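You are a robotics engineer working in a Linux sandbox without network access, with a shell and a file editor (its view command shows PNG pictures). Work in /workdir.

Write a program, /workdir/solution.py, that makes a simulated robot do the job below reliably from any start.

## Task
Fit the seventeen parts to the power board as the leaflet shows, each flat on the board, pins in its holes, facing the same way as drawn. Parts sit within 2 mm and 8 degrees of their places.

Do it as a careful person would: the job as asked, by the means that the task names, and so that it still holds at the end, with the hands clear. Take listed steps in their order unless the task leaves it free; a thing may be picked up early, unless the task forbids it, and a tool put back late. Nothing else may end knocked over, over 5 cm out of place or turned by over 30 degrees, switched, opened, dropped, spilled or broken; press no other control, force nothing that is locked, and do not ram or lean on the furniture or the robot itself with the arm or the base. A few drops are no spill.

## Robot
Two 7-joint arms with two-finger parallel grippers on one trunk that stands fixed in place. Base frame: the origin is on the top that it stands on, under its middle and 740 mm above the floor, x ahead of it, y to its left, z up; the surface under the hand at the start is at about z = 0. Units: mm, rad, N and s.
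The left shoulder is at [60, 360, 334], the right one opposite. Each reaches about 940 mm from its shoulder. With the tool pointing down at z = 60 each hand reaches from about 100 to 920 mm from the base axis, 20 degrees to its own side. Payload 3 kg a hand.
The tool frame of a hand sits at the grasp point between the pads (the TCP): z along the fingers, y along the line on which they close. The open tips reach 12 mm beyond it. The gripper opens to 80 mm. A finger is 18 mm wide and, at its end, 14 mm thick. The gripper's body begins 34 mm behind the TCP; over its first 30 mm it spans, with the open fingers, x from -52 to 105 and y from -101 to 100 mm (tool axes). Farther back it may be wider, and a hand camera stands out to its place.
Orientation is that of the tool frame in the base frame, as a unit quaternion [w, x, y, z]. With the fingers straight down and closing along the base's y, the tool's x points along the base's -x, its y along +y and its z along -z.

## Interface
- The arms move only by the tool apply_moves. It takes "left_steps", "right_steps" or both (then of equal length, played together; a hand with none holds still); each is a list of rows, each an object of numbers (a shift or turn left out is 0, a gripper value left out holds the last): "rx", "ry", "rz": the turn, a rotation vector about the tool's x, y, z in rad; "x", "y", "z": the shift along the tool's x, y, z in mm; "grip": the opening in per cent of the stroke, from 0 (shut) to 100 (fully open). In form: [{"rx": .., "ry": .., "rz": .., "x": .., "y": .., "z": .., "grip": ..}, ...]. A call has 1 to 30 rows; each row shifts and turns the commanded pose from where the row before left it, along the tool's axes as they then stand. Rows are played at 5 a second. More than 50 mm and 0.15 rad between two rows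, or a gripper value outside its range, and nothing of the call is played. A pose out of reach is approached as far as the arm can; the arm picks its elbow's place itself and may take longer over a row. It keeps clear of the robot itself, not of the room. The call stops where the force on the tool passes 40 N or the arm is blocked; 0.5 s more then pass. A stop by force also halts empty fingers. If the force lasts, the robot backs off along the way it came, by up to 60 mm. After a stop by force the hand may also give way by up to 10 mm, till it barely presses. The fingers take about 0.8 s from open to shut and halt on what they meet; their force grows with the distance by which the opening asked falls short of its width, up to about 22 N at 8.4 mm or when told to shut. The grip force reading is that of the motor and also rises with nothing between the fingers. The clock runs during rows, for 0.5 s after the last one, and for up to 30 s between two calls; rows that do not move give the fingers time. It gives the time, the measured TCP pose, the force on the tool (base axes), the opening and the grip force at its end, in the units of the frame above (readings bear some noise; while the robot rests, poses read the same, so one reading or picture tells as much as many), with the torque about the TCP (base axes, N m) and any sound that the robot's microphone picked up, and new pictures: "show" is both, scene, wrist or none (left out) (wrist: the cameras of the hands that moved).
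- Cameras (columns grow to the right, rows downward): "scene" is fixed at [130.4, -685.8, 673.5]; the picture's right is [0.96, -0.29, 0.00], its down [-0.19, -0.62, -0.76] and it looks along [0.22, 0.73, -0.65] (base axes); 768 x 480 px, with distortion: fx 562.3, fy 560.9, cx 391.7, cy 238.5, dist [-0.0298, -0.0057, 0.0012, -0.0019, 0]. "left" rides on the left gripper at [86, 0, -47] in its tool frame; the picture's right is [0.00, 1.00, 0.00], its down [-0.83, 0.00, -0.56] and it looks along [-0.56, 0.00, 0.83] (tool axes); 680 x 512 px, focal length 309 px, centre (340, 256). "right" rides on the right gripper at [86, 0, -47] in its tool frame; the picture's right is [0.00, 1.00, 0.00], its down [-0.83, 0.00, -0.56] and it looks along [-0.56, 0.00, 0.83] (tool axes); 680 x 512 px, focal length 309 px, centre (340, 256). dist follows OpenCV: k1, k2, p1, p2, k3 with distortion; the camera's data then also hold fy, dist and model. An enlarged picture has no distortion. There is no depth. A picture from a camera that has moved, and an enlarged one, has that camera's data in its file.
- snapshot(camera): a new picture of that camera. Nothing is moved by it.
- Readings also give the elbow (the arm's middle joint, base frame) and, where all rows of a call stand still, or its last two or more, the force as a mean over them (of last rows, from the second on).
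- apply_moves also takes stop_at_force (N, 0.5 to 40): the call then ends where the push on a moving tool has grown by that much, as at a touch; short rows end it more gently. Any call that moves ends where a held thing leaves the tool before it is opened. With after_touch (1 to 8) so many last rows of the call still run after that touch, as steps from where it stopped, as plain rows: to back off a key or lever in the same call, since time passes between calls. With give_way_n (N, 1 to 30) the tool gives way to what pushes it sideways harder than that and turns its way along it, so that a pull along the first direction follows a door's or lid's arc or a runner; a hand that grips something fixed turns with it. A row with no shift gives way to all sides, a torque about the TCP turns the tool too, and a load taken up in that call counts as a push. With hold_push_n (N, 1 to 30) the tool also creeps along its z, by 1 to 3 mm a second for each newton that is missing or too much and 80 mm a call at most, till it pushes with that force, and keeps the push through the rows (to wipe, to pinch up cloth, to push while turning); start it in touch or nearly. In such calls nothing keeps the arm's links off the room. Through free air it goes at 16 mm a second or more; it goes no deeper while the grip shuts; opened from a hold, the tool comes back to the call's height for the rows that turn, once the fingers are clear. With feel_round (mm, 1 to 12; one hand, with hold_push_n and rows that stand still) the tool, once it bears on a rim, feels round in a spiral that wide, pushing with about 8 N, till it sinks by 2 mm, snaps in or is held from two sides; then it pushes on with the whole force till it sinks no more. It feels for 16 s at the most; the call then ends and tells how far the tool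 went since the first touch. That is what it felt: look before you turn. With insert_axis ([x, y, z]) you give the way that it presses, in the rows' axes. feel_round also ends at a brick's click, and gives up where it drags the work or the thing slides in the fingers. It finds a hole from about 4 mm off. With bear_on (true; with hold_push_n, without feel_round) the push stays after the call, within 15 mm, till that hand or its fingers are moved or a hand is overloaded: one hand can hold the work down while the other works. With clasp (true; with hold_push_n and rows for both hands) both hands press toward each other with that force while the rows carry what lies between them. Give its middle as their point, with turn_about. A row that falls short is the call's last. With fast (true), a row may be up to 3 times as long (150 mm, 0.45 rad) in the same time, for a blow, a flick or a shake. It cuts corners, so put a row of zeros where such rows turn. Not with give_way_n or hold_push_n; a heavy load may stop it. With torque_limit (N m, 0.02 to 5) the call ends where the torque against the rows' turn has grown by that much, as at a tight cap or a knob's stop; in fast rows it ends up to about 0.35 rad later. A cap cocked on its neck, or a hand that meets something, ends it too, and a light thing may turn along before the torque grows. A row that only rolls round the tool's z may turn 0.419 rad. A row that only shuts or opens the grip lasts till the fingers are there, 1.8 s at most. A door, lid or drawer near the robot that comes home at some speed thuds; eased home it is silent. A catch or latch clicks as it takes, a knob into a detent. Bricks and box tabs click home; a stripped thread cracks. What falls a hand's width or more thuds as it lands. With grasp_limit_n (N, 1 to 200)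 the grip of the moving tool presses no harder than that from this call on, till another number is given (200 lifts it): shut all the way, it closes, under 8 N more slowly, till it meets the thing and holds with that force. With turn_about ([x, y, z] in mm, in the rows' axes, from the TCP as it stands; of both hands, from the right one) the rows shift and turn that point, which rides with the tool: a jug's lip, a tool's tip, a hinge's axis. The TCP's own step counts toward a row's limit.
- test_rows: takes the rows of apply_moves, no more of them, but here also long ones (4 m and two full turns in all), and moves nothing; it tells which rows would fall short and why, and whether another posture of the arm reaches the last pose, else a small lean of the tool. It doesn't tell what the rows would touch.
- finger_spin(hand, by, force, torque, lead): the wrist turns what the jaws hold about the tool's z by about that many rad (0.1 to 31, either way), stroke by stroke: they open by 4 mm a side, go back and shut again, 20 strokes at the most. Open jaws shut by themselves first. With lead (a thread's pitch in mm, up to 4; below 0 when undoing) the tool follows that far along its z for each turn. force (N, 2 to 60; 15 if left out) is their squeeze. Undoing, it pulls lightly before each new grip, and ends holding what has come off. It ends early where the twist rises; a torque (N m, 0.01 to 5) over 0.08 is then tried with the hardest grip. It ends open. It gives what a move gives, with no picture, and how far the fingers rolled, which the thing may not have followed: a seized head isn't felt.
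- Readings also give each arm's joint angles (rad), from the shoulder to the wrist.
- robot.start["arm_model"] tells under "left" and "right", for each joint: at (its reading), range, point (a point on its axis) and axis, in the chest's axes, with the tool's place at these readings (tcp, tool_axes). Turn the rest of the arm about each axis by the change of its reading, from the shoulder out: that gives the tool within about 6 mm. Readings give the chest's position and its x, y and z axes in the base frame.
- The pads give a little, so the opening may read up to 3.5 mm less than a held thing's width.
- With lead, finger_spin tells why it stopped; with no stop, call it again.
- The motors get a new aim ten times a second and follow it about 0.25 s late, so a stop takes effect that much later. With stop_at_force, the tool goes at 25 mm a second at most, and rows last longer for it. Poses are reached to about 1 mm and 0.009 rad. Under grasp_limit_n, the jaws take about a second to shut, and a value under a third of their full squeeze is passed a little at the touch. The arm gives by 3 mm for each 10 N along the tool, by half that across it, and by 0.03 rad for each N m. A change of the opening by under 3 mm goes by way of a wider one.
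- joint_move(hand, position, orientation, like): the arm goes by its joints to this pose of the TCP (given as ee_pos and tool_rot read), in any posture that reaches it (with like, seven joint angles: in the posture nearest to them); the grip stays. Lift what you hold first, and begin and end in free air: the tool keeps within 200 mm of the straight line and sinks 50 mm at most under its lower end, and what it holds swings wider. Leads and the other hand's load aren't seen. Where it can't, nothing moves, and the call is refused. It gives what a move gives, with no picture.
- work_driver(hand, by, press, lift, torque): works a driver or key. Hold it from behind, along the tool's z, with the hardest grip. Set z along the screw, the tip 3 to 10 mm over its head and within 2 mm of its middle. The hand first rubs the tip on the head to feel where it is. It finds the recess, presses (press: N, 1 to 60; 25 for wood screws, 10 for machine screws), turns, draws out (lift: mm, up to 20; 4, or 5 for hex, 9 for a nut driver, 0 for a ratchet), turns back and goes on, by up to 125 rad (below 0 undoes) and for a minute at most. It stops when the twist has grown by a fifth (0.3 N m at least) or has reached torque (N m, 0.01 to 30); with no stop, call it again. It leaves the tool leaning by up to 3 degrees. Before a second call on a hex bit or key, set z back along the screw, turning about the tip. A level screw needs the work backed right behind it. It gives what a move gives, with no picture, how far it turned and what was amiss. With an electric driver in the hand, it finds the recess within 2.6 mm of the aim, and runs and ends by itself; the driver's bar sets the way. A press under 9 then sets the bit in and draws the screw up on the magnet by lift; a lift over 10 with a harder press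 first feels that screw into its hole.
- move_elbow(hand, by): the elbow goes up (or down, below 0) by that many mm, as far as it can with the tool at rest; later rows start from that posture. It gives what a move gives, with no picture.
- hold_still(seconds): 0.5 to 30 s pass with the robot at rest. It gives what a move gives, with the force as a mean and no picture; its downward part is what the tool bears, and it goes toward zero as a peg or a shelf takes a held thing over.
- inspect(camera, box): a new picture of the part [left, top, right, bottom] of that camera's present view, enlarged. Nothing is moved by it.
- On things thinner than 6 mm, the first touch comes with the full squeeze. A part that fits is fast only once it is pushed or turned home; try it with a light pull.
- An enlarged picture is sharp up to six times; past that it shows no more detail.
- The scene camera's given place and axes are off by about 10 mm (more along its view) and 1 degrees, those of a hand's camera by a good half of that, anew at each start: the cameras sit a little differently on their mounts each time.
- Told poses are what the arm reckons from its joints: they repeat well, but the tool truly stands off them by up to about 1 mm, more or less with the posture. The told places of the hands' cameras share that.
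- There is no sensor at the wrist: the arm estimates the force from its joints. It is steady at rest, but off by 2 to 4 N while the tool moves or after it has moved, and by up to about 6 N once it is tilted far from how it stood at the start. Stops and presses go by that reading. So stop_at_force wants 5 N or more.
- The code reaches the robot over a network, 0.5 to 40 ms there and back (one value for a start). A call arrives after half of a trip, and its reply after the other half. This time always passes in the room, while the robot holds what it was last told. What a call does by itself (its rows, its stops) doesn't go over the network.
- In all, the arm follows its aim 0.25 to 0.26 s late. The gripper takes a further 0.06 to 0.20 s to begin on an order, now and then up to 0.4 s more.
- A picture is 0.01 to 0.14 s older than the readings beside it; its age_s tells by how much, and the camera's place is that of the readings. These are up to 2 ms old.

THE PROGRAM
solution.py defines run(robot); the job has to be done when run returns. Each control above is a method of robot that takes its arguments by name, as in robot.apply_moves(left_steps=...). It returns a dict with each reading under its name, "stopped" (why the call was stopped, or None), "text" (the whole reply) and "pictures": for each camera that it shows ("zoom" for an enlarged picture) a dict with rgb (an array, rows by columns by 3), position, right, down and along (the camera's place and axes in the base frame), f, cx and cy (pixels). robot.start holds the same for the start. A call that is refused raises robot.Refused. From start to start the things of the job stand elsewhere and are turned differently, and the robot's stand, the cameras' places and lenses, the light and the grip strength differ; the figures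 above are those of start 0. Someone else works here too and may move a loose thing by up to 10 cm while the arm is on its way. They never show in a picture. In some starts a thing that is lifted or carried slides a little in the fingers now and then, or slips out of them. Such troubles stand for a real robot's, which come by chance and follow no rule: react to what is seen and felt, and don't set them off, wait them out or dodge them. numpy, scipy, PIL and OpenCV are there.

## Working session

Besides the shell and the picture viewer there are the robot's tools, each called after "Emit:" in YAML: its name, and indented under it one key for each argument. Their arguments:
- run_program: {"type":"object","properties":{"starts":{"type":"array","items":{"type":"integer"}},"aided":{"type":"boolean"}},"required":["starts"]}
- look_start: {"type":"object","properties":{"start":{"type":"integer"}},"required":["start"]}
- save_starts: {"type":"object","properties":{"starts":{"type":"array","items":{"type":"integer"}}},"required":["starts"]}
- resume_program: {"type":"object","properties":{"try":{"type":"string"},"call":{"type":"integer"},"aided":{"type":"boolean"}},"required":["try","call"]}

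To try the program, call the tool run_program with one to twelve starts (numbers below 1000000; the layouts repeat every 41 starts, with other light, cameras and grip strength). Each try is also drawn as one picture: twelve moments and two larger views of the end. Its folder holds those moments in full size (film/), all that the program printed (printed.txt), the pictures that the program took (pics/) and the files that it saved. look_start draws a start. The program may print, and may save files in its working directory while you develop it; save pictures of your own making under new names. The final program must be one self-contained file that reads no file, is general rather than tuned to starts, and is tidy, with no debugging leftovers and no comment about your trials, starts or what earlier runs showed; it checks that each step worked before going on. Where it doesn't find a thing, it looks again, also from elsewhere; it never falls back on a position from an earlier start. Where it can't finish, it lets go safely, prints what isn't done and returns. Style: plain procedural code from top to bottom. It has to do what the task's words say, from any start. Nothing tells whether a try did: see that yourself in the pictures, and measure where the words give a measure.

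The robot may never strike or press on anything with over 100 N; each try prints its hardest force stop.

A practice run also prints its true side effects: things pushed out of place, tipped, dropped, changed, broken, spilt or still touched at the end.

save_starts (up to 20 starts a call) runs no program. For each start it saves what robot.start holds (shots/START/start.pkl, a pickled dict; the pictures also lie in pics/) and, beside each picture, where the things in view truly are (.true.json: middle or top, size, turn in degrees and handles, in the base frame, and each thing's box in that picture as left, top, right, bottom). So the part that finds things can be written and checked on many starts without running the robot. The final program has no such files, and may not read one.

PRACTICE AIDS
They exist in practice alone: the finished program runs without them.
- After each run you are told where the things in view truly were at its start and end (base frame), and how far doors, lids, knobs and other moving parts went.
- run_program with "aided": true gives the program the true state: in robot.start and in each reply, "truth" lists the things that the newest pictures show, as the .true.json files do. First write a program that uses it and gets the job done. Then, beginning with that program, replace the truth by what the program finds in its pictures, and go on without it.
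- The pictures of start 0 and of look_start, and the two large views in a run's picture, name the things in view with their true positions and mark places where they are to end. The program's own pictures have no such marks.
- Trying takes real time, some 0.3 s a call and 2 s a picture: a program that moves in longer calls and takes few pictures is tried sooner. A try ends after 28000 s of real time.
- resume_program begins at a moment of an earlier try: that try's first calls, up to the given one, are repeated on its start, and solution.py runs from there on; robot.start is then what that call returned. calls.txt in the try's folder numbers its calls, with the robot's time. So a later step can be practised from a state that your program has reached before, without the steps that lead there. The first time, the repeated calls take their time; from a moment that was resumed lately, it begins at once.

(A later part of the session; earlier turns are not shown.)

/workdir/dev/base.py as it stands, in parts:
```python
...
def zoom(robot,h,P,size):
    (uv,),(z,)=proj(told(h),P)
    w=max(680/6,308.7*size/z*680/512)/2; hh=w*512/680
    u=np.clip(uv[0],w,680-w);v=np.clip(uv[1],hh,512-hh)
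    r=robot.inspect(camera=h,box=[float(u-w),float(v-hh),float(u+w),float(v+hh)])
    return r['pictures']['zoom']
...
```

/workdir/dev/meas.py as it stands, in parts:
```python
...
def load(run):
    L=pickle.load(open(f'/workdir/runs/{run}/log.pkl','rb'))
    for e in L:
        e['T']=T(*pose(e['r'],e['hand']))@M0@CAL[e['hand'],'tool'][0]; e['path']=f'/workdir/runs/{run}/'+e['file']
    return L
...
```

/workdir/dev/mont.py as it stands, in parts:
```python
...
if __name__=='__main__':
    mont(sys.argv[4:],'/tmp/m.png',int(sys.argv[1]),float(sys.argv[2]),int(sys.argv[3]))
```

View /workdir/runs/046_start645/film.png

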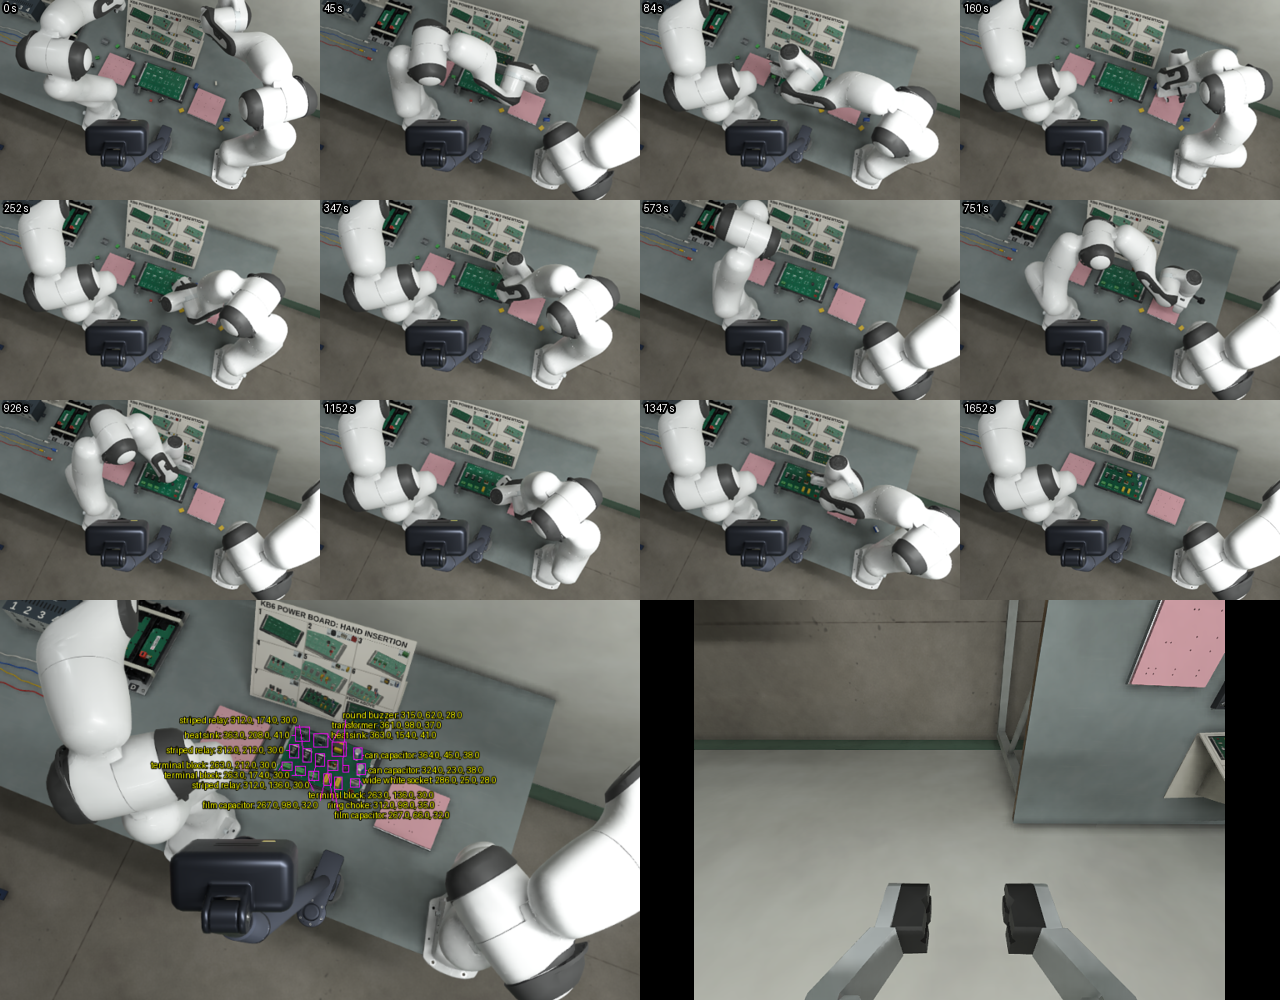

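```bash
cd /workdir && for d in runs/046*; do echo "$d: $(ls $d/pics/*.png | wc -l) pics; first $(ls -tr --time-style=+%T -l $d/pics | sed -n 2p | awk '{print $6}') last $(ls -t --time-style=+%T -l $d/pics | sed -n 2p | awk '{print $6,$7}'); printed $(stat -c '%s %y' $d/printed.txt | cut -c1-24) $(head -c 300 $d/printed.txt)"; done; ls -tr --time-style=+%T -l runs/046_start645/pics/*.png | awk 'NR%14==1{printf "%d:%s ",NR,$6}'
```

```text
runs/046_start626: 91 pics; first 00:00:00 last 00:00:00 000_left.json; printed 0 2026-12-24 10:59:10.40 
runs/046_start635: 88 pics; first 00:00:00 last 00:00:00 000_left.json; printed 0 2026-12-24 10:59:33.10 
runs/046_start639: 91 pics; first 00:00:00 last 00:00:00 000_left.json; printed 0 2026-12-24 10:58:34.28 
runs/046_start640: 100 pics; first 00:00:00 last 00:00:00 000_left.json; printed 0 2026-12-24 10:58:32.90 
runs/046_start641: 93 pics; first 00:00:00 last 00:00:00 000_left.json; printed 0 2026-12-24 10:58:34.22 
runs/046_start642: 88 pics; first 00:00:00 last 00:00:00 000_left.json; printed 0 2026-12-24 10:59:34.24 
runs/046_start643: 103 pics; first 00:00:00 last 00:00:00 000_left.json; printed 0 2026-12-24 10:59:32.16 
runs/046_start644: 89 pics; first 00:00:00 last 00:00:00 000_left.json; printed 0 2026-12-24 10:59:09.66 
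runs/046_start645: 284 pics; first 00:00:00 last 00:00:00 000_left.json; printed 32 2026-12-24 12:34:31.6 All seventeen parts are fitted.
runs/046_start648: 95 pics; first 00:00:00 last 00:00:00 000_left.json; printed 0 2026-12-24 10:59:09.81 
runs/046_start650: 91 pics; first 00:00:00 last 00:00:00 000_left.json; printed 0 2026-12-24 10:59:32.84 
runs/046_start652: 93 pics; first 00:00:00 last 00:00:00 000_left.json; printed 0 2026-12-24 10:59:07.85 
1:00:00:00 15:00:00:00 29:00:00:00 43:00:00:00 57:00:00:00 71:00:00:00 85:00:00:00 99:00:00:00 113:00:00:00 127:00:00:00 141:00:00:00 155:00:00:00 169:00:00:00 183:00:00:00 197:00:00:00 211:00:00:00 225:00:00:00 239:00:00:00 253:00:00:00 267:00:00:00 281:00:00:00 
```

Emit:
run_program:
  starts: [689,680,681,682,683,684,685,676,667,691]

```text
start 689: the program ran to its end; ended at 1576 s after 1245 calls; force stops 0; side effects: none; picture: runs/047_start689/film.png
truly, at the start (base frame, mm): heat sink middle [280.0, 333.0, 7.0], turned 147.0 degrees; heat sink middle [211.0, -28.0, 7.0], turned 80.0 degrees; transformer middle [418.0, -108.0, 18.0], turned -51.0 degrees; striped relay middle [321.0, 139.0, 25.0], turned -74.0 degrees; striped relay middle [452.0, 187.0, 11.0], turned -131.0 degrees; striped relay middle [203.0, 47.0, 11.0], turned -101.0 degrees; terminal block middle [365.0, 325.0, 7.0], turned 71.0 degrees; terminal block middle [209.0, 213.0, 7.0], turned 169.0 degrees; terminal block middle [167.0, 93.0, 7.0], turned -38.0 degrees; can capacitor middle [210.0, -109.0, 11.0], turned -90.0 degrees; can capacitor middle [172.0, -334.0, 11.0], turned 170.0 degrees; ring choke middle [267.0, -258.0, 7.0], turned -86.0 degrees; film capacitor middle [208.0, -190.0, 6.0], turned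 -119.0 degrees; film capacitor middle [158.0, -198.0, 6.0], turned -1.0 degrees; round buzzer middle [261.0, -345.0, 8.0], turned -81.0 degrees; wide white socket middle [355.0, -316.0, 23.0], turned -73.0 degrees
truly, at the end (base frame, mm): heat sink middle [363.0, 8.0, 41.0], turned -90.0 degrees; heat sink middle [363.0, -46.0, 41.0], turned -90.0 degrees; transformer middle [361.0, -102.0, 37.0], turned -90.0 degrees; striped relay middle [312.0, -26.0, 30.0], turned -90.0 degrees; striped relay middle [312.0, -64.0, 30.0], turned -90.0 degrees; striped relay middle [312.0, 12.0, 30.0], turned -90.0 degrees; terminal block middle [263.0, -26.0, 30.0], turned -90.0 degrees; terminal block middle [263.0, 12.0, 30.0], turned -90.0 degrees; terminal block middle [263.0, -64.0, 30.0], turned -90.0 degrees; can capacitor middle [364.0, -155.0, 38.0], turned -90.0 degrees; can capacitor middle [324.0, -177.0, 38.0], turned -89.0 degrees; ring choke middle [312.0, -102.0, 35.0], turned 90.0 degrees; film capacitor middle [267.0, -134.0, 32.0], turned 90.0 degrees; film capacitor middle [267.0, -102.0, 32.0], turned -90.0 degrees; round buzzer middle [315.0, -138.0, 28.0], turned -91.0 degrees; wide white socket middle [286.0, -175.0, 28.0], turned -90.0 degrees
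All seventeen parts are fitted.

start 680: the program ran to its end; ended at 1790 s after 1451 calls; force stops 0; side effects: none; picture: runs/047_start680/film.png
truly, at the start (base frame, mm): heat sink middle [169.0, 153.0, 7.0], turned -10.0 degrees; heat sink middle [428.0, 272.0, 13.0], turned 97.0 degrees; transformer middle [431.0, 41.0, 18.0], turned 12.0 degrees; striped relay middle [300.0, 177.0, 8.0], turned 60.0 degrees; striped relay middle [202.0, 66.0, 11.0], turned 179.0 degrees; striped relay middle [215.0, 349.0, 8.0], turned 154.0 degrees; terminal block middle [457.0, 276.0, 7.0], turned -132.0 degrees; terminal block middle [220.0, 217.0, 7.0], turned 61.0 degrees; terminal block middle [410.0, 66.0, 7.0], turned -26.0 degrees; can capacitor middle [159.0, -236.0, 11.0], turned 2.0 degrees; can capacitor middle [393.0, -339.0, 11.0], turned 8.0 degrees; ring choke middle [329.0, -136.0, 15.0], turned 49.0 degrees; film capacitor middle [416.0, -230.0, 6.0], turned -59.0 degrees; film capacitor middle [217.0, -312.0, 9.0], turned -164.0 degrees; round buzzer middle [222.0, -234.0, 8.0], turned -170.0 degrees; wide white socket middle [184.0, -66.0, 9.0], turned 136.0 degrees
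truly, at the end (base frame, mm): heat sink middle [363.0, 54.0, 41.0], turned -90.0 degrees; heat sink middle [363.0, 108.0, 41.0], turned -90.0 degrees; transformer middle [361.0, -2.0, 37.0], turned -90.0 degrees; striped relay middle [312.0, 74.0, 30.0], turned -90.0 degrees; striped relay middle [312.0, 112.0, 30.0], turned -90.0 degrees; striped relay middle [312.0, 36.0, 30.0], turned -90.0 degrees; terminal block middle [263.0, 112.0, 30.0], turned -90.0 degrees; terminal block middle [263.0, 36.0, 30.0], turned -90.0 degrees; terminal block middle [263.0, 74.0, 30.0], turned -90.0 degrees; can capacitor middle [364.0, -55.0, 38.0], turned -91.0 degrees; can capacitor middle [324.0, -77.0, 38.0], turned -89.0 degrees; ring choke middle [312.0, -2.0, 35.0], turned 90.0 degrees; film capacitor middle [267.0, -2.0, 32.0], turned 90.0 degrees; film capacitor middle [267.0, -34.0, 32.0], turned 90.0 degrees; round buzzer middle [315.0, -38.0, 28.0], turned -87.0 degrees; wide white socket middle [286.0, -75.0, 28.0], turned -90.0 degrees
All seventeen parts are fitted.

start 681: the program ran to its end; ended at 1336 s after 1084 calls; force stops 1, the hardest at 40 N; side effects: none; picture: runs/047_start681/film.png
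truly, at the start (base frame, mm): heat sink middle [270.0, 309.0, 25.0], turned -173.0 degrees; heat sink middle [327.0, 356.0, 16.0], turned -114.0 degrees; transformer middle [195.0, 263.0, 18.0], turned 111.0 degrees; striped relay middle [221.0, 85.0, 11.0], turned 155.0 degrees; striped relay middle [419.0, 245.0, 11.0], turned -135.0 degrees; striped relay middle [191.0, -69.0, 11.0], turned -87.0 degrees; terminal block middle [299.0, 144.0, 11.0], turned 5.0 degrees; terminal block middle [171.0, 218.0, 7.0], turned 39.0 degrees; terminal block middle [433.0, 308.0, 7.0], turned 116.0 degrees; can capacitor middle [433.0, -65.0, 11.0], turned 125.0 degrees; can capacitor middle [184.0, -290.0, 11.0], turned -72.0 degrees; ring choke middle [420.0, -140.0, 15.0], turned 147.0 degrees; film capacitor middle [197.0, -230.0, 6.0], turned 176.0 degrees; film capacitor middle [195.0, -125.0, 6.0], turned -162.0 degrees; round buzzer middle [462.0, -268.0, 8.0], turned -159.0 degrees; wide white socket middle [407.0, -284.0, 7.0], turned 108.0 degrees
truly, at the end (base frame, mm): heat sink middle [363.0, 58.0, 41.0], turned -89.0 degrees; heat sink middle [363.0, 4.0, 41.0], turned -89.0 degrees; transformer middle [361.0, -52.0, 37.0], turned -90.0 degrees; striped relay middle [312.0, -14.0, 30.0], turned -90.0 degrees; striped relay middle [312.0, 62.0, 30.0], turned -89.0 degrees; striped relay middle [312.0, 24.0, 30.0], turned -90.0 degrees; terminal block middle [263.0, 24.0, 30.0], turned -90.0 degrees; terminal block middle [263.0, -14.0, 30.0], turned -91.0 degrees; terminal block middle [263.0, 62.0, 30.0], turned -90.0 degrees; can capacitor middle [364.0, -105.0, 38.0], turned -92.0 degrees; can capacitor middle [324.0, -127.0, 38.0], turned -88.0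 degrees; ring choke middle [312.0, -52.0, 35.0], turned 90.0 degrees; film capacitor middle [267.0, -84.0, 32.0], turned -89.0 degrees; film capacitor middle [267.0, -52.0, 32.0], turned -89.0 degrees; round buzzer middle [315.0, -88.0, 28.0], turned -89.0 degrees; wide white socket middle [286.0, -125.0, 28.0], turned 91.0 degrees
All seventeen parts are fitted.

start 682: the program ran to its end; ended at 1603 s after 1250 calls; force stops 0; side effects: none; picture: runs/047_start682/film.png
truly, at the start (base frame, mm): heat sink middle [200.0, 243.0, 7.0], turned 179.0 degrees; heat sink middle [221.0, 89.0, 7.0], turned 35.0 degrees; transformer middle [325.0, 329.0, 18.0], turned -92.0 degrees; striped relay middle [207.0, 24.0, 11.0], turned 102.0 degrees; striped relay middle [422.0, 151.0, 11.0], turned -17.0 degrees; striped relay middle [166.0, -98.0, 11.0], turned 107.0 degrees; terminal block middle [160.0, -18.0, 7.0], turned 41.0 degrees; terminal block middle [202.0, 285.0, 7.0], turned -36.0 degrees; terminal block middle [179.0, -138.0, 7.0], turned -76.0 degrees; can capacitor middle [207.0, -122.0, 11.0], turned -90.0 degrees; can capacitor middle [421.0, -28.0, 11.0], turned 90.0 degrees; ring choke middle [195.0, -303.0, 15.0], turned 133.0 degrees; film capacitor middle [291.0, -239.0, 6.0], turned -2.0 degrees; round buzzer middle [364.0, -274.0, 22.0], turned -172.0 degrees; wide white socket middle [330.0, -443.0, 9.0], turned -90.0 degrees; small red socket middle [318.0, -251.0, 9.0], turned 167.0 degrees
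truly, at the end (base frame, mm): heat sink middle [363.0, -46.0, 41.0], turned -90.0 degrees; heat sink middle [363.0, 8.0, 41.0], turned -89.0 degrees; transformer middle [361.0, -102.0, 37.0], turned -90.0 degrees; striped relay middle [312.0, -26.0, 30.0], turned -90.0 degrees; striped relay middle [312.0, -64.0, 30.0], turned -90.0 degrees; striped relay middle [312.0, 12.0, 30.0], turned -90.0 degrees; terminal block middle [263.0, -64.0, 30.0], turned -90.0 degrees; terminal block middle [263.0, 12.0, 30.0], turned -90.0 degrees; terminal block middle [263.0, -26.0, 30.0], turned -90.0 degrees; can capacitor middle [364.0, -155.0, 38.0], turned -90.0 degrees; can capacitor middle [324.0, -177.0, 38.0], turned -89.0 degrees; ring choke middle [312.0, -102.0, 35.0], turned 90.0 degrees; film capacitor middle [267.0, -134.0, 32.0], turned 90.0 degrees; film capacitor middle [267.0, -102.0, 32.0], turned -90.0 degrees; round buzzer middle [315.0, -138.0, 28.0], turned 93.0 degrees; wide white socket middle [286.0, -175.0, 28.0], turned -90.0 degrees
All seventeen parts are fitted.

start 683: the program ran to its end; ended at 1427 s after 1160 calls; force stops 0; side effects: none; picture: runs/047_start683/film.png
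truly, at the start (base frame, mm): heat sink middle [354.0, 282.0, 13.0], turned 90.0 degrees; heat sink middle [352.0, 512.0, 7.0], turned 165.0 degrees; transformer middle [433.0, 498.0, 18.0], turned 109.0 degrees; striped relay middle [186.0, 147.0, 11.0], turned -178.0 degrees; striped relay middle [294.0, 500.0, 11.0], turned -170.0 degrees; striped relay middle [209.0, 489.0, 11.0], turned -179.0 degrees; terminal block middle [442.0, 355.0, 7.0], turned -127.0 degrees; terminal block middle [426.0, 191.0, 11.0], turned 94.0 degrees; terminal block middle [247.0, 289.0, 9.0], turned 0.0 degrees; can capacitor middle [186.0, -185.0, 11.0], turned -168.0 degrees; can capacitor middle [160.0, -91.0, 11.0], turned -156.0 degrees; ring choke middle [440.0, -132.0, 15.0], turned -41.0 degrees; film capacitor middle [201.0, 98.0, 6.0], turned -172.0 degrees; film capacitor middle [389.0, -280.0, 6.0], turned -156.0 degrees; round buzzer middle [407.0, 107.0, 8.0], turned 70.0 degrees; wide white socket middle [219.0, -49.0, 9.0], turned 2.0 degrees
truly, at the end (base frame, mm): heat sink middle [363.0, 208.0, 41.0], turned -89.0 degrees; heat sink middle [363.0, 154.0, 41.0], turned -90.0 degrees; transformer middle [361.0, 98.0, 37.0], turned -90.0 degrees; striped relay middle [312.0, 136.0, 30.0], turned -90.0 degrees; striped relay middle [312.0, 212.0, 30.0], turned -90.0 degrees; striped relay middle [312.0, 174.0, 30.0], turned -90.0 degrees; terminal block middle [263.0, 136.0, 30.0], turned -90.0 degrees; terminal block middle [263.0, 174.0, 30.0], turned -90.0 degrees; terminal block middle [263.0, 212.0, 30.0], turned -90.0 degrees; can capacitor middle [324.0, 23.0, 38.0], turned -89.0 degrees; can capacitor middle [364.0, 45.0, 38.0], turned -90.0 degrees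; ring choke middle [312.0, 98.0, 35.0], turned -90.0 degrees; film capacitor middle [267.0, 66.0, 32.0], turned 90.0 degrees; film capacitor middle [267.0, 98.0, 32.0], turned -90.0 degrees; round buzzer middle [315.0, 62.0, 28.0], turned 93.0 degrees; wide white socket middle [286.0, 25.0, 28.0], turned 90.0 degrees
All seventeen parts are fitted.

start 684: the program ran to its end; ended at 1725 s after 1340 calls; force stops 0; side effects: none; picture: runs/047_start684/film.png
truly, at the start (base frame, mm): heat sink middle [294.0, -98.0, 7.0], turned -29.0 degrees; heat sink middle [412.0, -435.0, 7.0], turned -177.0 degrees; transformer middle [191.0, -257.0, 18.0], turned -113.0 degrees; striped relay middle [242.0, -121.0, 15.0], turned 6.0 degrees; striped relay middle [191.0, -341.0, 11.0], turned -27.0 degrees; striped relay middle [408.0, -119.0, 11.0], turned -64.0 degrees; terminal block middle [214.0, -92.0, 7.0], turned -96.0 degrees; terminal block middle [415.0, -488.0, 7.0], turned 91.0 degrees; terminal block middle [205.0, -434.0, 7.0], turned -157.0 degrees; can capacitor middle [157.0, -684.0, 11.0], turned -108.0 degrees; can capacitor middle [213.0, -701.0, 17.0], turned 150.0 degrees; ring choke middle [294.0, -879.0, 15.0], turned 89.0 degrees; film capacitor middle [219.0, -806.0, 6.0], turned 69.0 degrees; film capacitor middle [175.0, -602.0, 6.0], turned -47.0 degrees; round buzzer middle [369.0, -792.0, 22.0], turned -90.0 degrees; wide white socket middle [409.0, -708.0, 9.0], turned 57.0 degrees
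truly, at the end (base frame, mm): heat sink middle [363.0, -392.0, 41.0], turned -90.0 degrees; heat sink middle [363.0, -446.0, 41.0], turned -90.0 degrees; transformer middle [361.0, -502.0, 37.0], turned -90.0 degrees; striped relay middle [312.0, -464.0, 30.0], turned -90.0 degrees; striped relay middle [312.0, -388.0, 30.0], turned -90.0 degrees; striped relay middle [312.0, -426.0, 30.0], turned -90.0 degrees; terminal block middle [263.0, -388.0, 30.0], turned -90.0 degrees; terminal block middle [263.0, -464.0, 30.0], turned -90.0 degrees; terminal block middle [263.0, -426.0, 30.0], turned -90.0 degrees; can capacitor middle [364.0, -555.0, 38.0], turned -87.0 degrees; can capacitor middle [324.0, -577.0, 38.0], turned -90.0 degrees; ring choke middle [312.0, -502.0, 35.0], turned 90.0 degrees; film capacitor middle [267.0, -502.0, 32.0], turned -90.0 degrees; film capacitor middle [267.0, -534.0, 32.0], turned 90.0 degrees; round buzzer middle [315.0, -538.0, 28.0], turned 93.0 degrees; wide white socket middle [286.0, -575.0, 28.0], turned -90.0 degrees
All seventeen parts are fitted.

start 685: the program ran to its end; ended at 1326 s after 1052 calls; force stops 0; side effects: none; picture: runs/047_start685/film.png
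truly, at the start (base frame, mm): heat sink middle [201.0, 101.0, 7.0], turned 6.0 degrees; heat sink middle [411.0, 309.0, 17.0], turned -125.0 degrees; transformer middle [192.0, 344.0, 18.0], turned -156.0 degrees; striped relay middle [231.0, 191.0, 11.0], turned 33.0 degrees; striped relay middle [203.0, 264.0, 11.0], turned 163.0 degrees; striped relay middle [423.0, 120.0, 11.0], turned -29.0 degrees; terminal block middle [298.0, 185.0, 9.0], turned 160.0 degrees; terminal block middle [414.0, 211.0, 7.0], turned 74.0 degrees; terminal block middle [181.0, 53.0, 7.0], turned -61.0 degrees; can capacitor middle [405.0, 46.0, 17.0], turned 29.0 degrees; can capacitor middle [285.0, -141.0, 11.0], turned 154.0 degrees; ring choke middle [336.0, -375.0, 15.0], turned 18.0 degrees; film capacitor middle [185.0, -258.0, 6.0], turned -73.0 degrees; film capacitor middle [239.0, -128.0, 12.0], turned 82.0 degrees; round buzzer middle [413.0, -221.0, 8.0], turned -173.0 degrees; wide white socket middle [298.0, -269.0, 23.0], turned 135.0 degrees
truly, at the end (base frame, mm): heat sink middle [363.0, 54.0, 41.0], turned -90.0 degrees; heat sink middle [363.0, 108.0, 41.0], turned -90.0 degrees; transformer middle [361.0, -2.0, 37.0], turned -90.0 degrees; striped relay middle [312.0, 112.0, 30.0], turned -90.0 degrees; striped relay middle [312.0, 36.0, 30.0], turned -90.0 degrees; striped relay middle [312.0, 74.0, 30.0], turned -90.0 degrees; terminal block middle [263.0, 74.0, 30.0], turned -90.0 degrees; terminal block middle [263.0, 112.0, 30.0], turned -90.0 degrees; terminal block middle [263.0, 36.0, 30.0], turned -90.0 degrees; can capacitor middle [324.0, -77.0, 38.0], turned -91.0 degrees; can capacitor middle [364.0, -55.0, 38.0], turned -91.0 degrees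; ring choke middle [312.0, -2.0, 35.0], turned 90.0 degrees; film capacitor middle [267.0, -34.0, 32.0], turned -90.0 degrees; film capacitor middle [267.0, -2.0, 32.0], turned 90.0 degrees; round buzzer middle [315.0, -38.0, 28.0], turned 88.0 degrees; wide white socket middle [286.0, -75.0, 28.0], turned 90.0 degrees
All seventeen parts are fitted.

start 676: the program ran to its end; ended at 1816 s after 1406 calls; force stops 0; side effects: none; picture: runs/047_start676/film.png
truly, at the start (base frame, mm): heat sink middle [348.0, 13.0, 7.0], turned 161.0 degrees; transformer middle [192.0, -281.0, 13.0], turned 88.0 degrees; striped relay middle [233.0, -199.0, 8.0], turned 174.0 degrees; striped relay middle [260.0, -26.0, 11.0], turned -19.0 degrees; striped relay middle [429.0, -114.0, 11.0], turned -124.0 degrees; terminal block middle [408.0, -255.0, 7.0], turned -180.0 degrees; terminal block middle [187.0, -409.0, 7.0], turned -127.0 degrees; can capacitor middle [180.0, -651.0, 11.0], turned -22.0 degrees; can capacitor middle [380.0, -748.0, 11.0], turned 0.0 degrees; ring choke middle [210.0, -629.0, 15.0], turned 137.0 degrees; film capacitor middle [412.0, -562.0, 6.0], turned -38.0 degrees; film capacitor middle [320.0, -730.0, 26.0], turned -163.0 degrees; round buzzer middle [419.0, -476.0, 8.0], turned -136.0 degrees; wide white socket middle [304.0, -533.0, 9.0], turned -128.0 degrees; small red socket middle [415.0, -663.0, 5.0], turned 86.0 degrees; pink kitting pad middle [315.0, -642.0, 9.0], turned -90.0 degrees
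truly, at the end (base frame, mm): heat sink middle [363.0, -346.0, 41.0], turned -89.0 degrees; heat sink middle [363.0, -292.0, 41.0], turned -90.0 degrees; transformer middle [361.0, -402.0, 37.0], turned -90.0 degrees; striped relay middle [312.0, -364.0, 30.0], turned -89.0 degrees; striped relay middle [312.0, -326.0, 30.0], turned -90.0 degrees; striped relay middle [312.0, -288.0, 30.0], turned -90.0 degrees; terminal block middle [263.0, -326.0, 30.0], turned -90.0 degrees; terminal block middle [263.0, -364.0, 30.0], turned -89.0 degrees; terminal block middle [263.0, -288.0, 30.0], turned -90.0 degrees; can capacitor middle [364.0, -455.0, 38.0], turned -92.0 degrees; can capacitor middle [324.0, -477.0, 38.0], turned -87.0 degrees; ring choke middle [312.0, -402.0, 35.0], turned -90.0 degrees; film capacitor middle [267.0, -402.0, 32.0], turned 91.0 degrees; film capacitor middle [267.0, -434.0, 32.0], turned 90.0 degrees; round buzzer middle [315.0, -438.0, 28.0], turned -89.0 degrees; wide white socket middle [286.0, -475.0, 28.0], turned -90.0 degrees
All seventeen parts are fitted.

start 667: the program ran to its end; ended at 1590 s after 1274 calls; force stops 0; side effects: none; picture: runs/047_start667/film.png
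truly, at the start (base frame, mm): heat sink middle [208.0, -232.0, 7.0], turned 42.0 degrees; heat sink middle [427.0, -130.0, 7.0], turned 28.0 degrees; transformer middle [197.0, -335.0, 18.0], turned 22.0 degrees; striped relay middle [209.0, -68.0, 11.0], turned -46.0 degrees; striped relay middle [322.0, -34.0, 24.0], turned 27.0 degrees; striped relay middle [465.0, -116.0, 11.0], turned -27.0 degrees; terminal block middle [411.0, -369.0, 7.0], turned 106.0 degrees; terminal block middle [341.0, -222.0, 7.0], turned -174.0 degrees; terminal block middle [232.0, -6.0, 7.0], turned 12.0 degrees; can capacitor middle [207.0, -522.0, 11.0], turned 61.0 degrees; can capacitor middle [167.0, -424.0, 11.0], turned -15.0 degrees; ring choke middle [176.0, -682.0, 15.0], turned -15.0 degrees; film capacitor middle [173.0, -630.0, 6.0], turned -66.0 degrees; film capacitor middle [463.0, -633.0, 6.0], turned 140.0 degrees; round buzzer middle [353.0, -756.0, 8.0], turned 117.0 degrees; wide white socket middle [393.0, -755.0, 9.0], turned 81.0 degrees
truly, at the end (base frame, mm): heat sink middle [363.0, -292.0, 41.0], turned -90.0 degrees; heat sink middle [363.0, -346.0, 41.0], turned -90.0 degrees; transformer middle [361.0, -402.0, 37.0], turned -90.0 degrees; striped relay middle [312.0, -364.0, 30.0], turned -90.0 degrees; striped relay middle [312.0, -288.0, 30.0], turned -90.0 degrees; striped relay middle [312.0, -326.0, 30.0], turned -90.0 degrees; terminal block middle [263.0, -364.0, 30.0], turned -90.0 degrees; terminal block middle [263.0, -326.0, 30.0], turned -90.0 degrees; terminal block middle [263.0, -288.0, 30.0], turned -90.0 degrees; can capacitor middle [364.0, -455.0, 38.0], turned -93.0 degrees; can capacitor middle [324.0, -477.0, 38.0],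 turned -90.0 degrees; ring choke middle [312.0, -402.0, 35.0], turned -90.0 degrees; film capacitor middle [267.0, -402.0, 32.0], turned -90.0 degrees; film capacitor middle [267.0, -434.0, 32.0], turned 90.0 degrees; round buzzer middle [315.0, -438.0, 28.0], turned 90.0 degrees; wide white socket middle [286.0, -475.0, 28.0], turned -90.0 degrees
All seventeen parts are fitted.

start 691: the program ran to its end; ended at 1866 s after 1430 calls; force stops 1, the hardest at 40 N; side effects: none; picture: runs/047_start691/film.png
truly, at the start (base frame, mm): heat sink middle [452.0, 160.0, 7.0], turned 74.0 degrees; heat sink middle [220.0, 178.0, 7.0], turned 136.0 degrees; transformer middle [415.0, 289.0, 18.0], turned -107.0 degrees; striped relay middle [311.0, 179.0, 8.0], turned 151.0 degrees; striped relay middle [223.0, 102.0, 11.0], turned 16.0 degrees; striped relay middle [209.0, 274.0, 11.0], turned -86.0 degrees; terminal block middle [466.0, 261.0, 7.0], turned 23.0 degrees; terminal block middle [232.0, 404.0, 7.0], turned 117.0 degrees; terminal block middle [242.0, 375.0, 9.0], turned 14.0 degrees; can capacitor middle [378.0, -145.0, 17.0], turned 93.0 degrees; can capacitor middle [462.0, -277.0, 11.0], turned 177.0 degrees; ring choke middle [240.0, -145.0, 12.0], turned 9.0 degrees; film capacitor middle [174.0, -78.0, 6.0], turned 101.0 degrees; film capacitor middle [162.0, 12.0, 6.0], turned -14.0 degrees; round buzzer middle [284.0, -363.0, 8.0], turned 169.0 degrees; wide white socket middle [365.0, -338.0, 9.0], turned 123.0 degrees
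truly, at the end (base frame, mm): heat sink middle [363.0, 54.0, 41.0], turned -89.0 degrees; heat sink middle [363.0, 108.0, 41.0], turned -89.0 degrees; transformer middle [361.0, -2.0, 37.0], turned -90.0 degrees; striped relay middle [312.0, 36.0, 30.0], turned -90.0 degrees; striped relay middle [312.0, 112.0, 30.0], turned -90.0 degrees; striped relay middle [312.0, 74.0, 30.0], turned -90.0 degrees; terminal block middle [263.0, 36.0, 30.0], turned -89.0 degrees; terminal block middle [263.0, 74.0, 30.0], turned -89.0 degrees; terminal block middle [263.0, 112.0, 30.0], turned -90.0 degrees; can capacitor middle [364.0, -55.0, 38.0], turned -88.0 degrees; can capacitor middle [324.0, -77.0, 38.0], turned -91.0 degrees; ring choke middle [312.0, -2.0, 35.0], turned -90.0 degrees; film capacitor middle [267.0, -2.0, 32.0], turned 90.0 degrees; film capacitor middle [267.0, -34.0, 32.0], turned 90.0 degrees; round buzzer middle [315.0, -38.0, 28.0], turned -90.0 degrees; wide white socket middle [286.0, -75.0, 28.0], turned -91.0 degrees
All seventeen parts are fitted.
```

```bash
awk 'NR%12==1' /tmp/mem.txt | tr '\n' ';'; echo; sort -k2 -n /tmp/mem.txt | tail -1
```

```text
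nohup: failed to run command 'setsid': No such file or directory;
nohup: failed to run command 'setsid': No such file or directory
```

```bash
cd /workdir && ls runs/047_start681/pics | tail -4; cat runs/047_start681/pics/$(ls runs/047_start681/pics | grep json | tail -1) | tr -d ' \n' | cut -c1-700; echo; sed -n 100,104p runs/047_start681/calls.txt; awk '{print NF}' runs/047_start681/calls.txt | sort | uniq -c; cat runs/047_start681/printed.txt; ls runs/047_start681 runs/047_start681/film
```

```text
993_zoom.json
993_zoom.png
998_zoom.json
998_zoom.png
{"position":[363.9,-91.5,192.4],"right":[0.9882,0.153,-0.008],"down":[0.146,-0.9564,-0.2528],"along":[-0.0464,0.2486,-0.9675],"f":810.4,"cx":331.2,"cy":-90.3,"age_s":0.036}

100 114.6 s hold_still
101 114.6 s inspect
102 117.0 s joint_move
103 118.0 s hold_still
104 118.0 s inspect
   1081 4
All seventeen parts are fitted.
runs/047_start681:
calls.txt
film
film.png
pics
printed.txt
solution.py

runs/047_start681/film:
00_0s.png
01_36s.png
02_82s.png
03_118s.png
04_227s.png
05_321s.png
06_494s.png
07_674s.png
08_831s.png
09_972s.png
10_1197s.png
11_1336s.png
```

```bash
cd /workdir && cat > dev/endpics.py <<'E'
# endpics.py RUN start:ytransformer ... : the last check picture of the right half of each board, rectified onto the board
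import sys,glob,json,os,cv2,numpy as np
ims=[]
for a in sys.argv[2:]:
    s,y,*x=a.split(':');x=float(x[0]) if x else 361;cx,cy=x-46,float(y)+22
    f=max(glob.glob(f'/workdir/runs/{sys.argv[1]}_start{s}/pics/*zoom.png'),key=lambda f:int(os.path.basename(f).split('_')[0]))
    c=json.load(open(f[:-3]+'json'));im=cv2.imread(f)
    u,v=np.meshgrid(np.linspace(0,130,300),np.linspace(75,-80,358))
    P=np.dstack([cx+v,cy-u,np.full(u.shape,24.)])-c['position'];L=P@np.array([c['right'],c['down'],c['along']]).T
    m=np.float32(L[...,:2]/L[...,2:]*c['f']+(c['cx'],c['cy']))
    o=cv2.remap(im,m,None,cv2.INTER_CUBIC);o=np.clip(o*(95/np.median(im)),0,255).astype(np.uint8);cv2.putText(o,s,(3,14),0,.5,(0,255,255),1);ims.append(o)
while len(ims)%5: ims.append(ims[0]*0)
cv2.imwrite('/tmp/m.png',np.vstack([np.hstack(ims[i:i+5]) for i in range(0,len(ims),5)]))
E
python3 dev/endpics.py 047 689:-102 680:-2 681:-52 682:-102 683:98 684:-502 685:-2 676:-402 667:-402 691:-2
```

```text
(no output)
```

View /tmp/m.png

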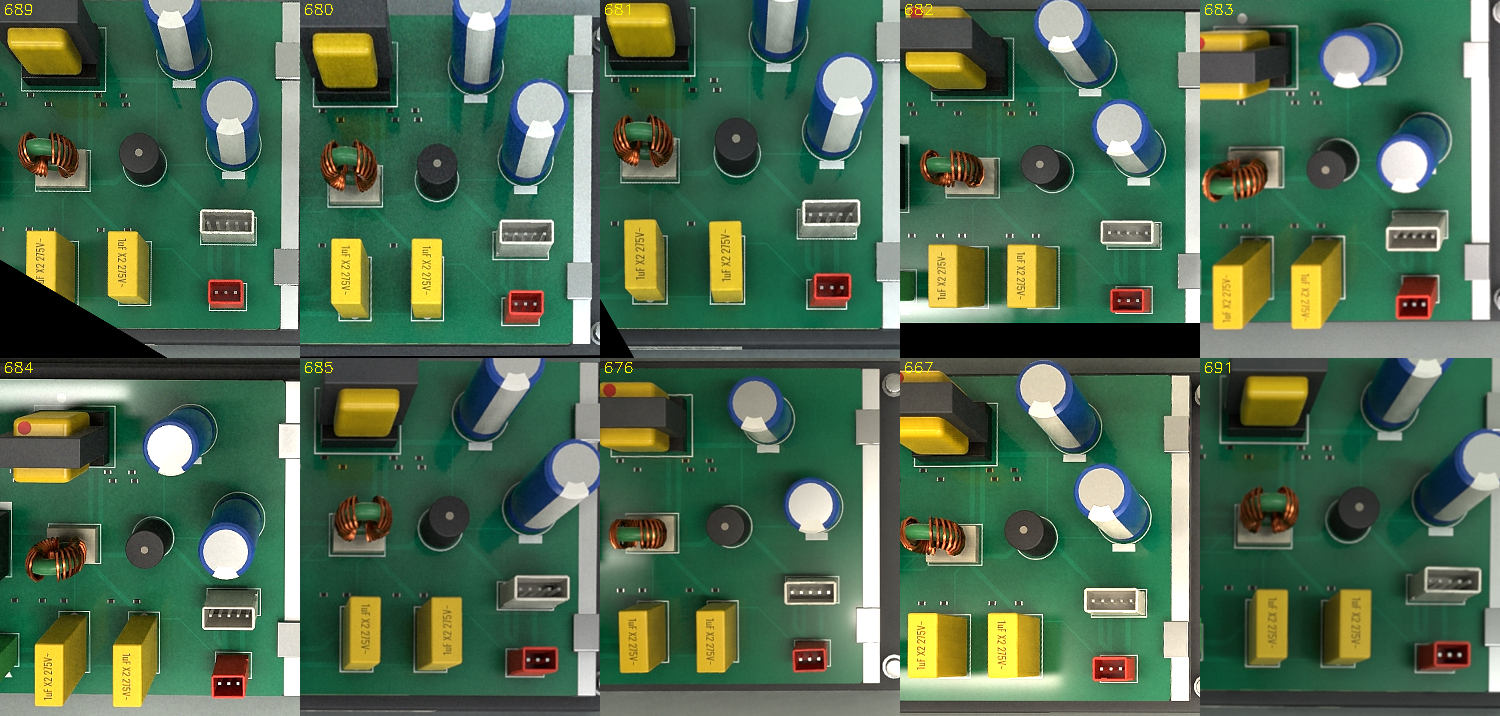

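```bash
cd /workdir && ls pics shots | head; cat > dev/calls.py <<'E'
# calls.py run [from] [to]: compact call list
import sys
L=[l.split() for l in open(f'/workdir/runs/{sys.argv[1]}/calls.txt')];a=int(sys.argv[2]) if len(sys.argv)>2 else 0;b=int(sys.argv[3]) if len(sys.argv)>3 else 9999
out='';t0=0;last=''
for n,t,_,name in L:
    d=float(t)-t0;t0=float(t)
    if a<=int(n)<=b:
        c={'joint_move':'j','hold_still':'','inspect':'i','snapshot':'S'}.get(name,f' {d:.1f}')
        if c=='j' and last=='j': continue
        if name=='hold_still': c=f'#{n}'
        out+=c;last=c
print(out)
E
python3 dev/calls.py 047_start681 110
```

```text
pics:

shots:
0
1
10
11
2
3
4
j#111ij#114ij#117i 2.7j#122i 1.0 1.5 1.1 1.0 0.9ij#133 0.9 1.5 2.6 1.3j#139ij#142i 1.6j#147i 1.0 1.6 0.9 1.0 0.9ij#161Si 2.0 2.3i 1.5 0.7 2.4 1.3ij#176ij#179ij#182i 2.5j#186i 1.1 1.5 1.1 1.0 0.9ij#197Si 1.9 2.3i 2.4 0.7 0.9 1.4 0.7 2.5 1.5ij#212ij#215i 2.0j#219i 1.0 1.5 1.2 0.9 0.9ij#234Si 1.9 2.3i 1.7 0.8 0.9 1.3 0.8 6.7 1.5ij#249ij#252ij#255ij#258ij#261ij#265i 2.2j#271i 1.0 1.5 1.0 0.9 1.0ij#281 0.9 1.5 2.4 1.5j#287ij#290ij#293i 2.1j#297i 1.0 1.6 1.1 0.9 1.0ij#309Si 1.9 2.4i 1.9 0.7 1.0 1.3 0.7 2.4 1.5ij#327ij#330i 2.0j#334i 1.0 1.6 0.9 1.0 0.9ij#345 1.0 1.5 2.4 1.5j#354ij#357ij#360i 2.6j#365i 1.0 1.6 0.9 1.0 0.9ij#376Si 1.9 2.6i 2.6 1.3i 1.1j#388i 1.1 1.5 1.1 1.0 0.9ij#403Si 2.0 2.5i 1.5 0.8 2.1 1.6ij#415ij#418ij#421i 2.3j#426i 1.0 1.5 1.2 0.9 1.0ij#437 1.0 1.5 2.1 1.6j#446ij#449ij#452i 2.1j#457i 1.1 1.5 1.1 1.0 0.9ij#471Si 1.8 2.4i 2.8 0.7 1.0 1.3 0.7 2.4 1.3ij#486ij#489ij#492ij#495ij#498ij#501i 2.1j#505i 1.1 1.5 1.1 1.0 0.9ij#516Si 1.9 2.4i 1.3 0.8 2.3 1.5ij#528ij#531i 1.5j#535i 1.0 1.5 1.1 1.0 0.9ij#548Si 1.9 2.4i 1.5 0.7 2.3 1.5ij#563ij#567i 1.9j#572i 1.0 1.6 1.6 1.0 0.9ij#587Si 1.9 2.4i 1.3 0.8 2.1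 1.6ij#599ij#602ij#605ij#608ij#611ij#614ij#618i 2.1j#622i 1.0 1.5 1.0 0.9 1.0ij#633Si 2.0 2.3i 1.4 0.7 2.4 1.5ij#648ij#651i 1.8j#655i 1.0 1.6 0.9 1.0 0.9ij#668 0.9 1.6 2.1 1.5j#674ij#677ij#680i 1.6j#684i 1.0 1.6 1.1 1.0 0.9ij#698Si 1.9 2.7i 2.4 0.7 1.1 1.7 0.7 2.2 1.5ij#715ij#718ij#722i 1.7j#728i 1.0 1.6 0.9 0.9 1.0ij#739 0.9 1.5 2.8 1.3j#748ij#751ij#754i 2.0j#758i 1.1 1.5 1.1 1.0 0.9ij#774Si 1.9 1.8 7.0i 1.4 0.8 2.3 1.4ij#787ij#790ij#793ij#796ij#800i 2.1j#805i 1.1 1.5 1.2 0.9 0.9ij#816Si 2.1 2.3i 1.4 0.7 2.4 1.5ij#833ij#836ij#839ij#842i 3.6j#847i 1.0 1.5 1.4 0.9 0.9ij#861Si 2.5 2.3i 2.3 0.7 2.0 1.5ij#878ij#882i 3.1j#887i 1.1 1.5 1.0 0.9 1.1ij#898 0.9 1.5 2.4 1.5j#904ij#907ij#910i 2.5j#916i 1.0 1.5 1.0 0.9 1.0ij#929Si 2.4 2.4i 1.9 0.8 2.2 1.6ij#941ij#944ij#947ij#950ij#953ij#956i 3.3j#961iS 1.0 1.5 1.7 0.9 0.9Sij#975Si 2.0 2.7i 2.5 0.7 1.1 1.4 0.7 2.6 1.5ij#990ij#993ij#996ij#999i 3.4j#1004i 1.0 1.5 1.7 0.9 1.2ij#1014 0.9 1.6 2.1 1.6j#1020ij#1023ij#1026i 3.5j#1032i 1.1 1.5 1.1 1.0 1.1ij#1048Si 2.0 2.3i 3.0 0.7 1.2 1.3 0.7 2.3 1.3ij#1063ij#1066ij#1069ij#1072ij#1075ij#1078ij
```

```bash
cd /workdir && md5sum solution.py dev/bak/final_047.py && wc -l solution.py && ls && ls runs 2>/dev/null | tail -15; cat dev/calls.py; ls shots | head -50
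```

```text
9e21369db48c1c64ae0b8fef53646de4  solution.py
9e21369db48c1c64ae0b8fef53646de4  dev/bak/final_047.py
2247 solution.py
dev
pics
runs
shots
solution.py
src
start0
046_start645
046_start648
046_start650
046_start652
047_start667
047_start676
047_start680
047_start681
047_start682
047_start683
047_start684
047_start685
047_start689
047_start691
chain
# calls.py run [from] [to]: compact call list
import sys
L=[l.split() for l in open(f'/workdir/runs/{sys.argv[1]}/calls.txt')];a=int(sys.argv[2]) if len(sys.argv)>2 else 0;b=int(sys.argv[3]) if len(sys.argv)>3 else 9999
out='';t0=0;last=''
for n,t,_,name in L:
    d=float(t)-t0;t0=float(t)
    if a<=int(n)<=b:
        c={'joint_move':'j','hold_still':'','inspect':'i','snapshot':'S'}.get(name,f' {d:.1f}')
        if c=='j' and last=='j': continue
        if name=='hold_still': c=f'#{n}'
        out+=c;last=c
print(out)
0
1
10
11
2
3
4
5
6
7
8
9
```

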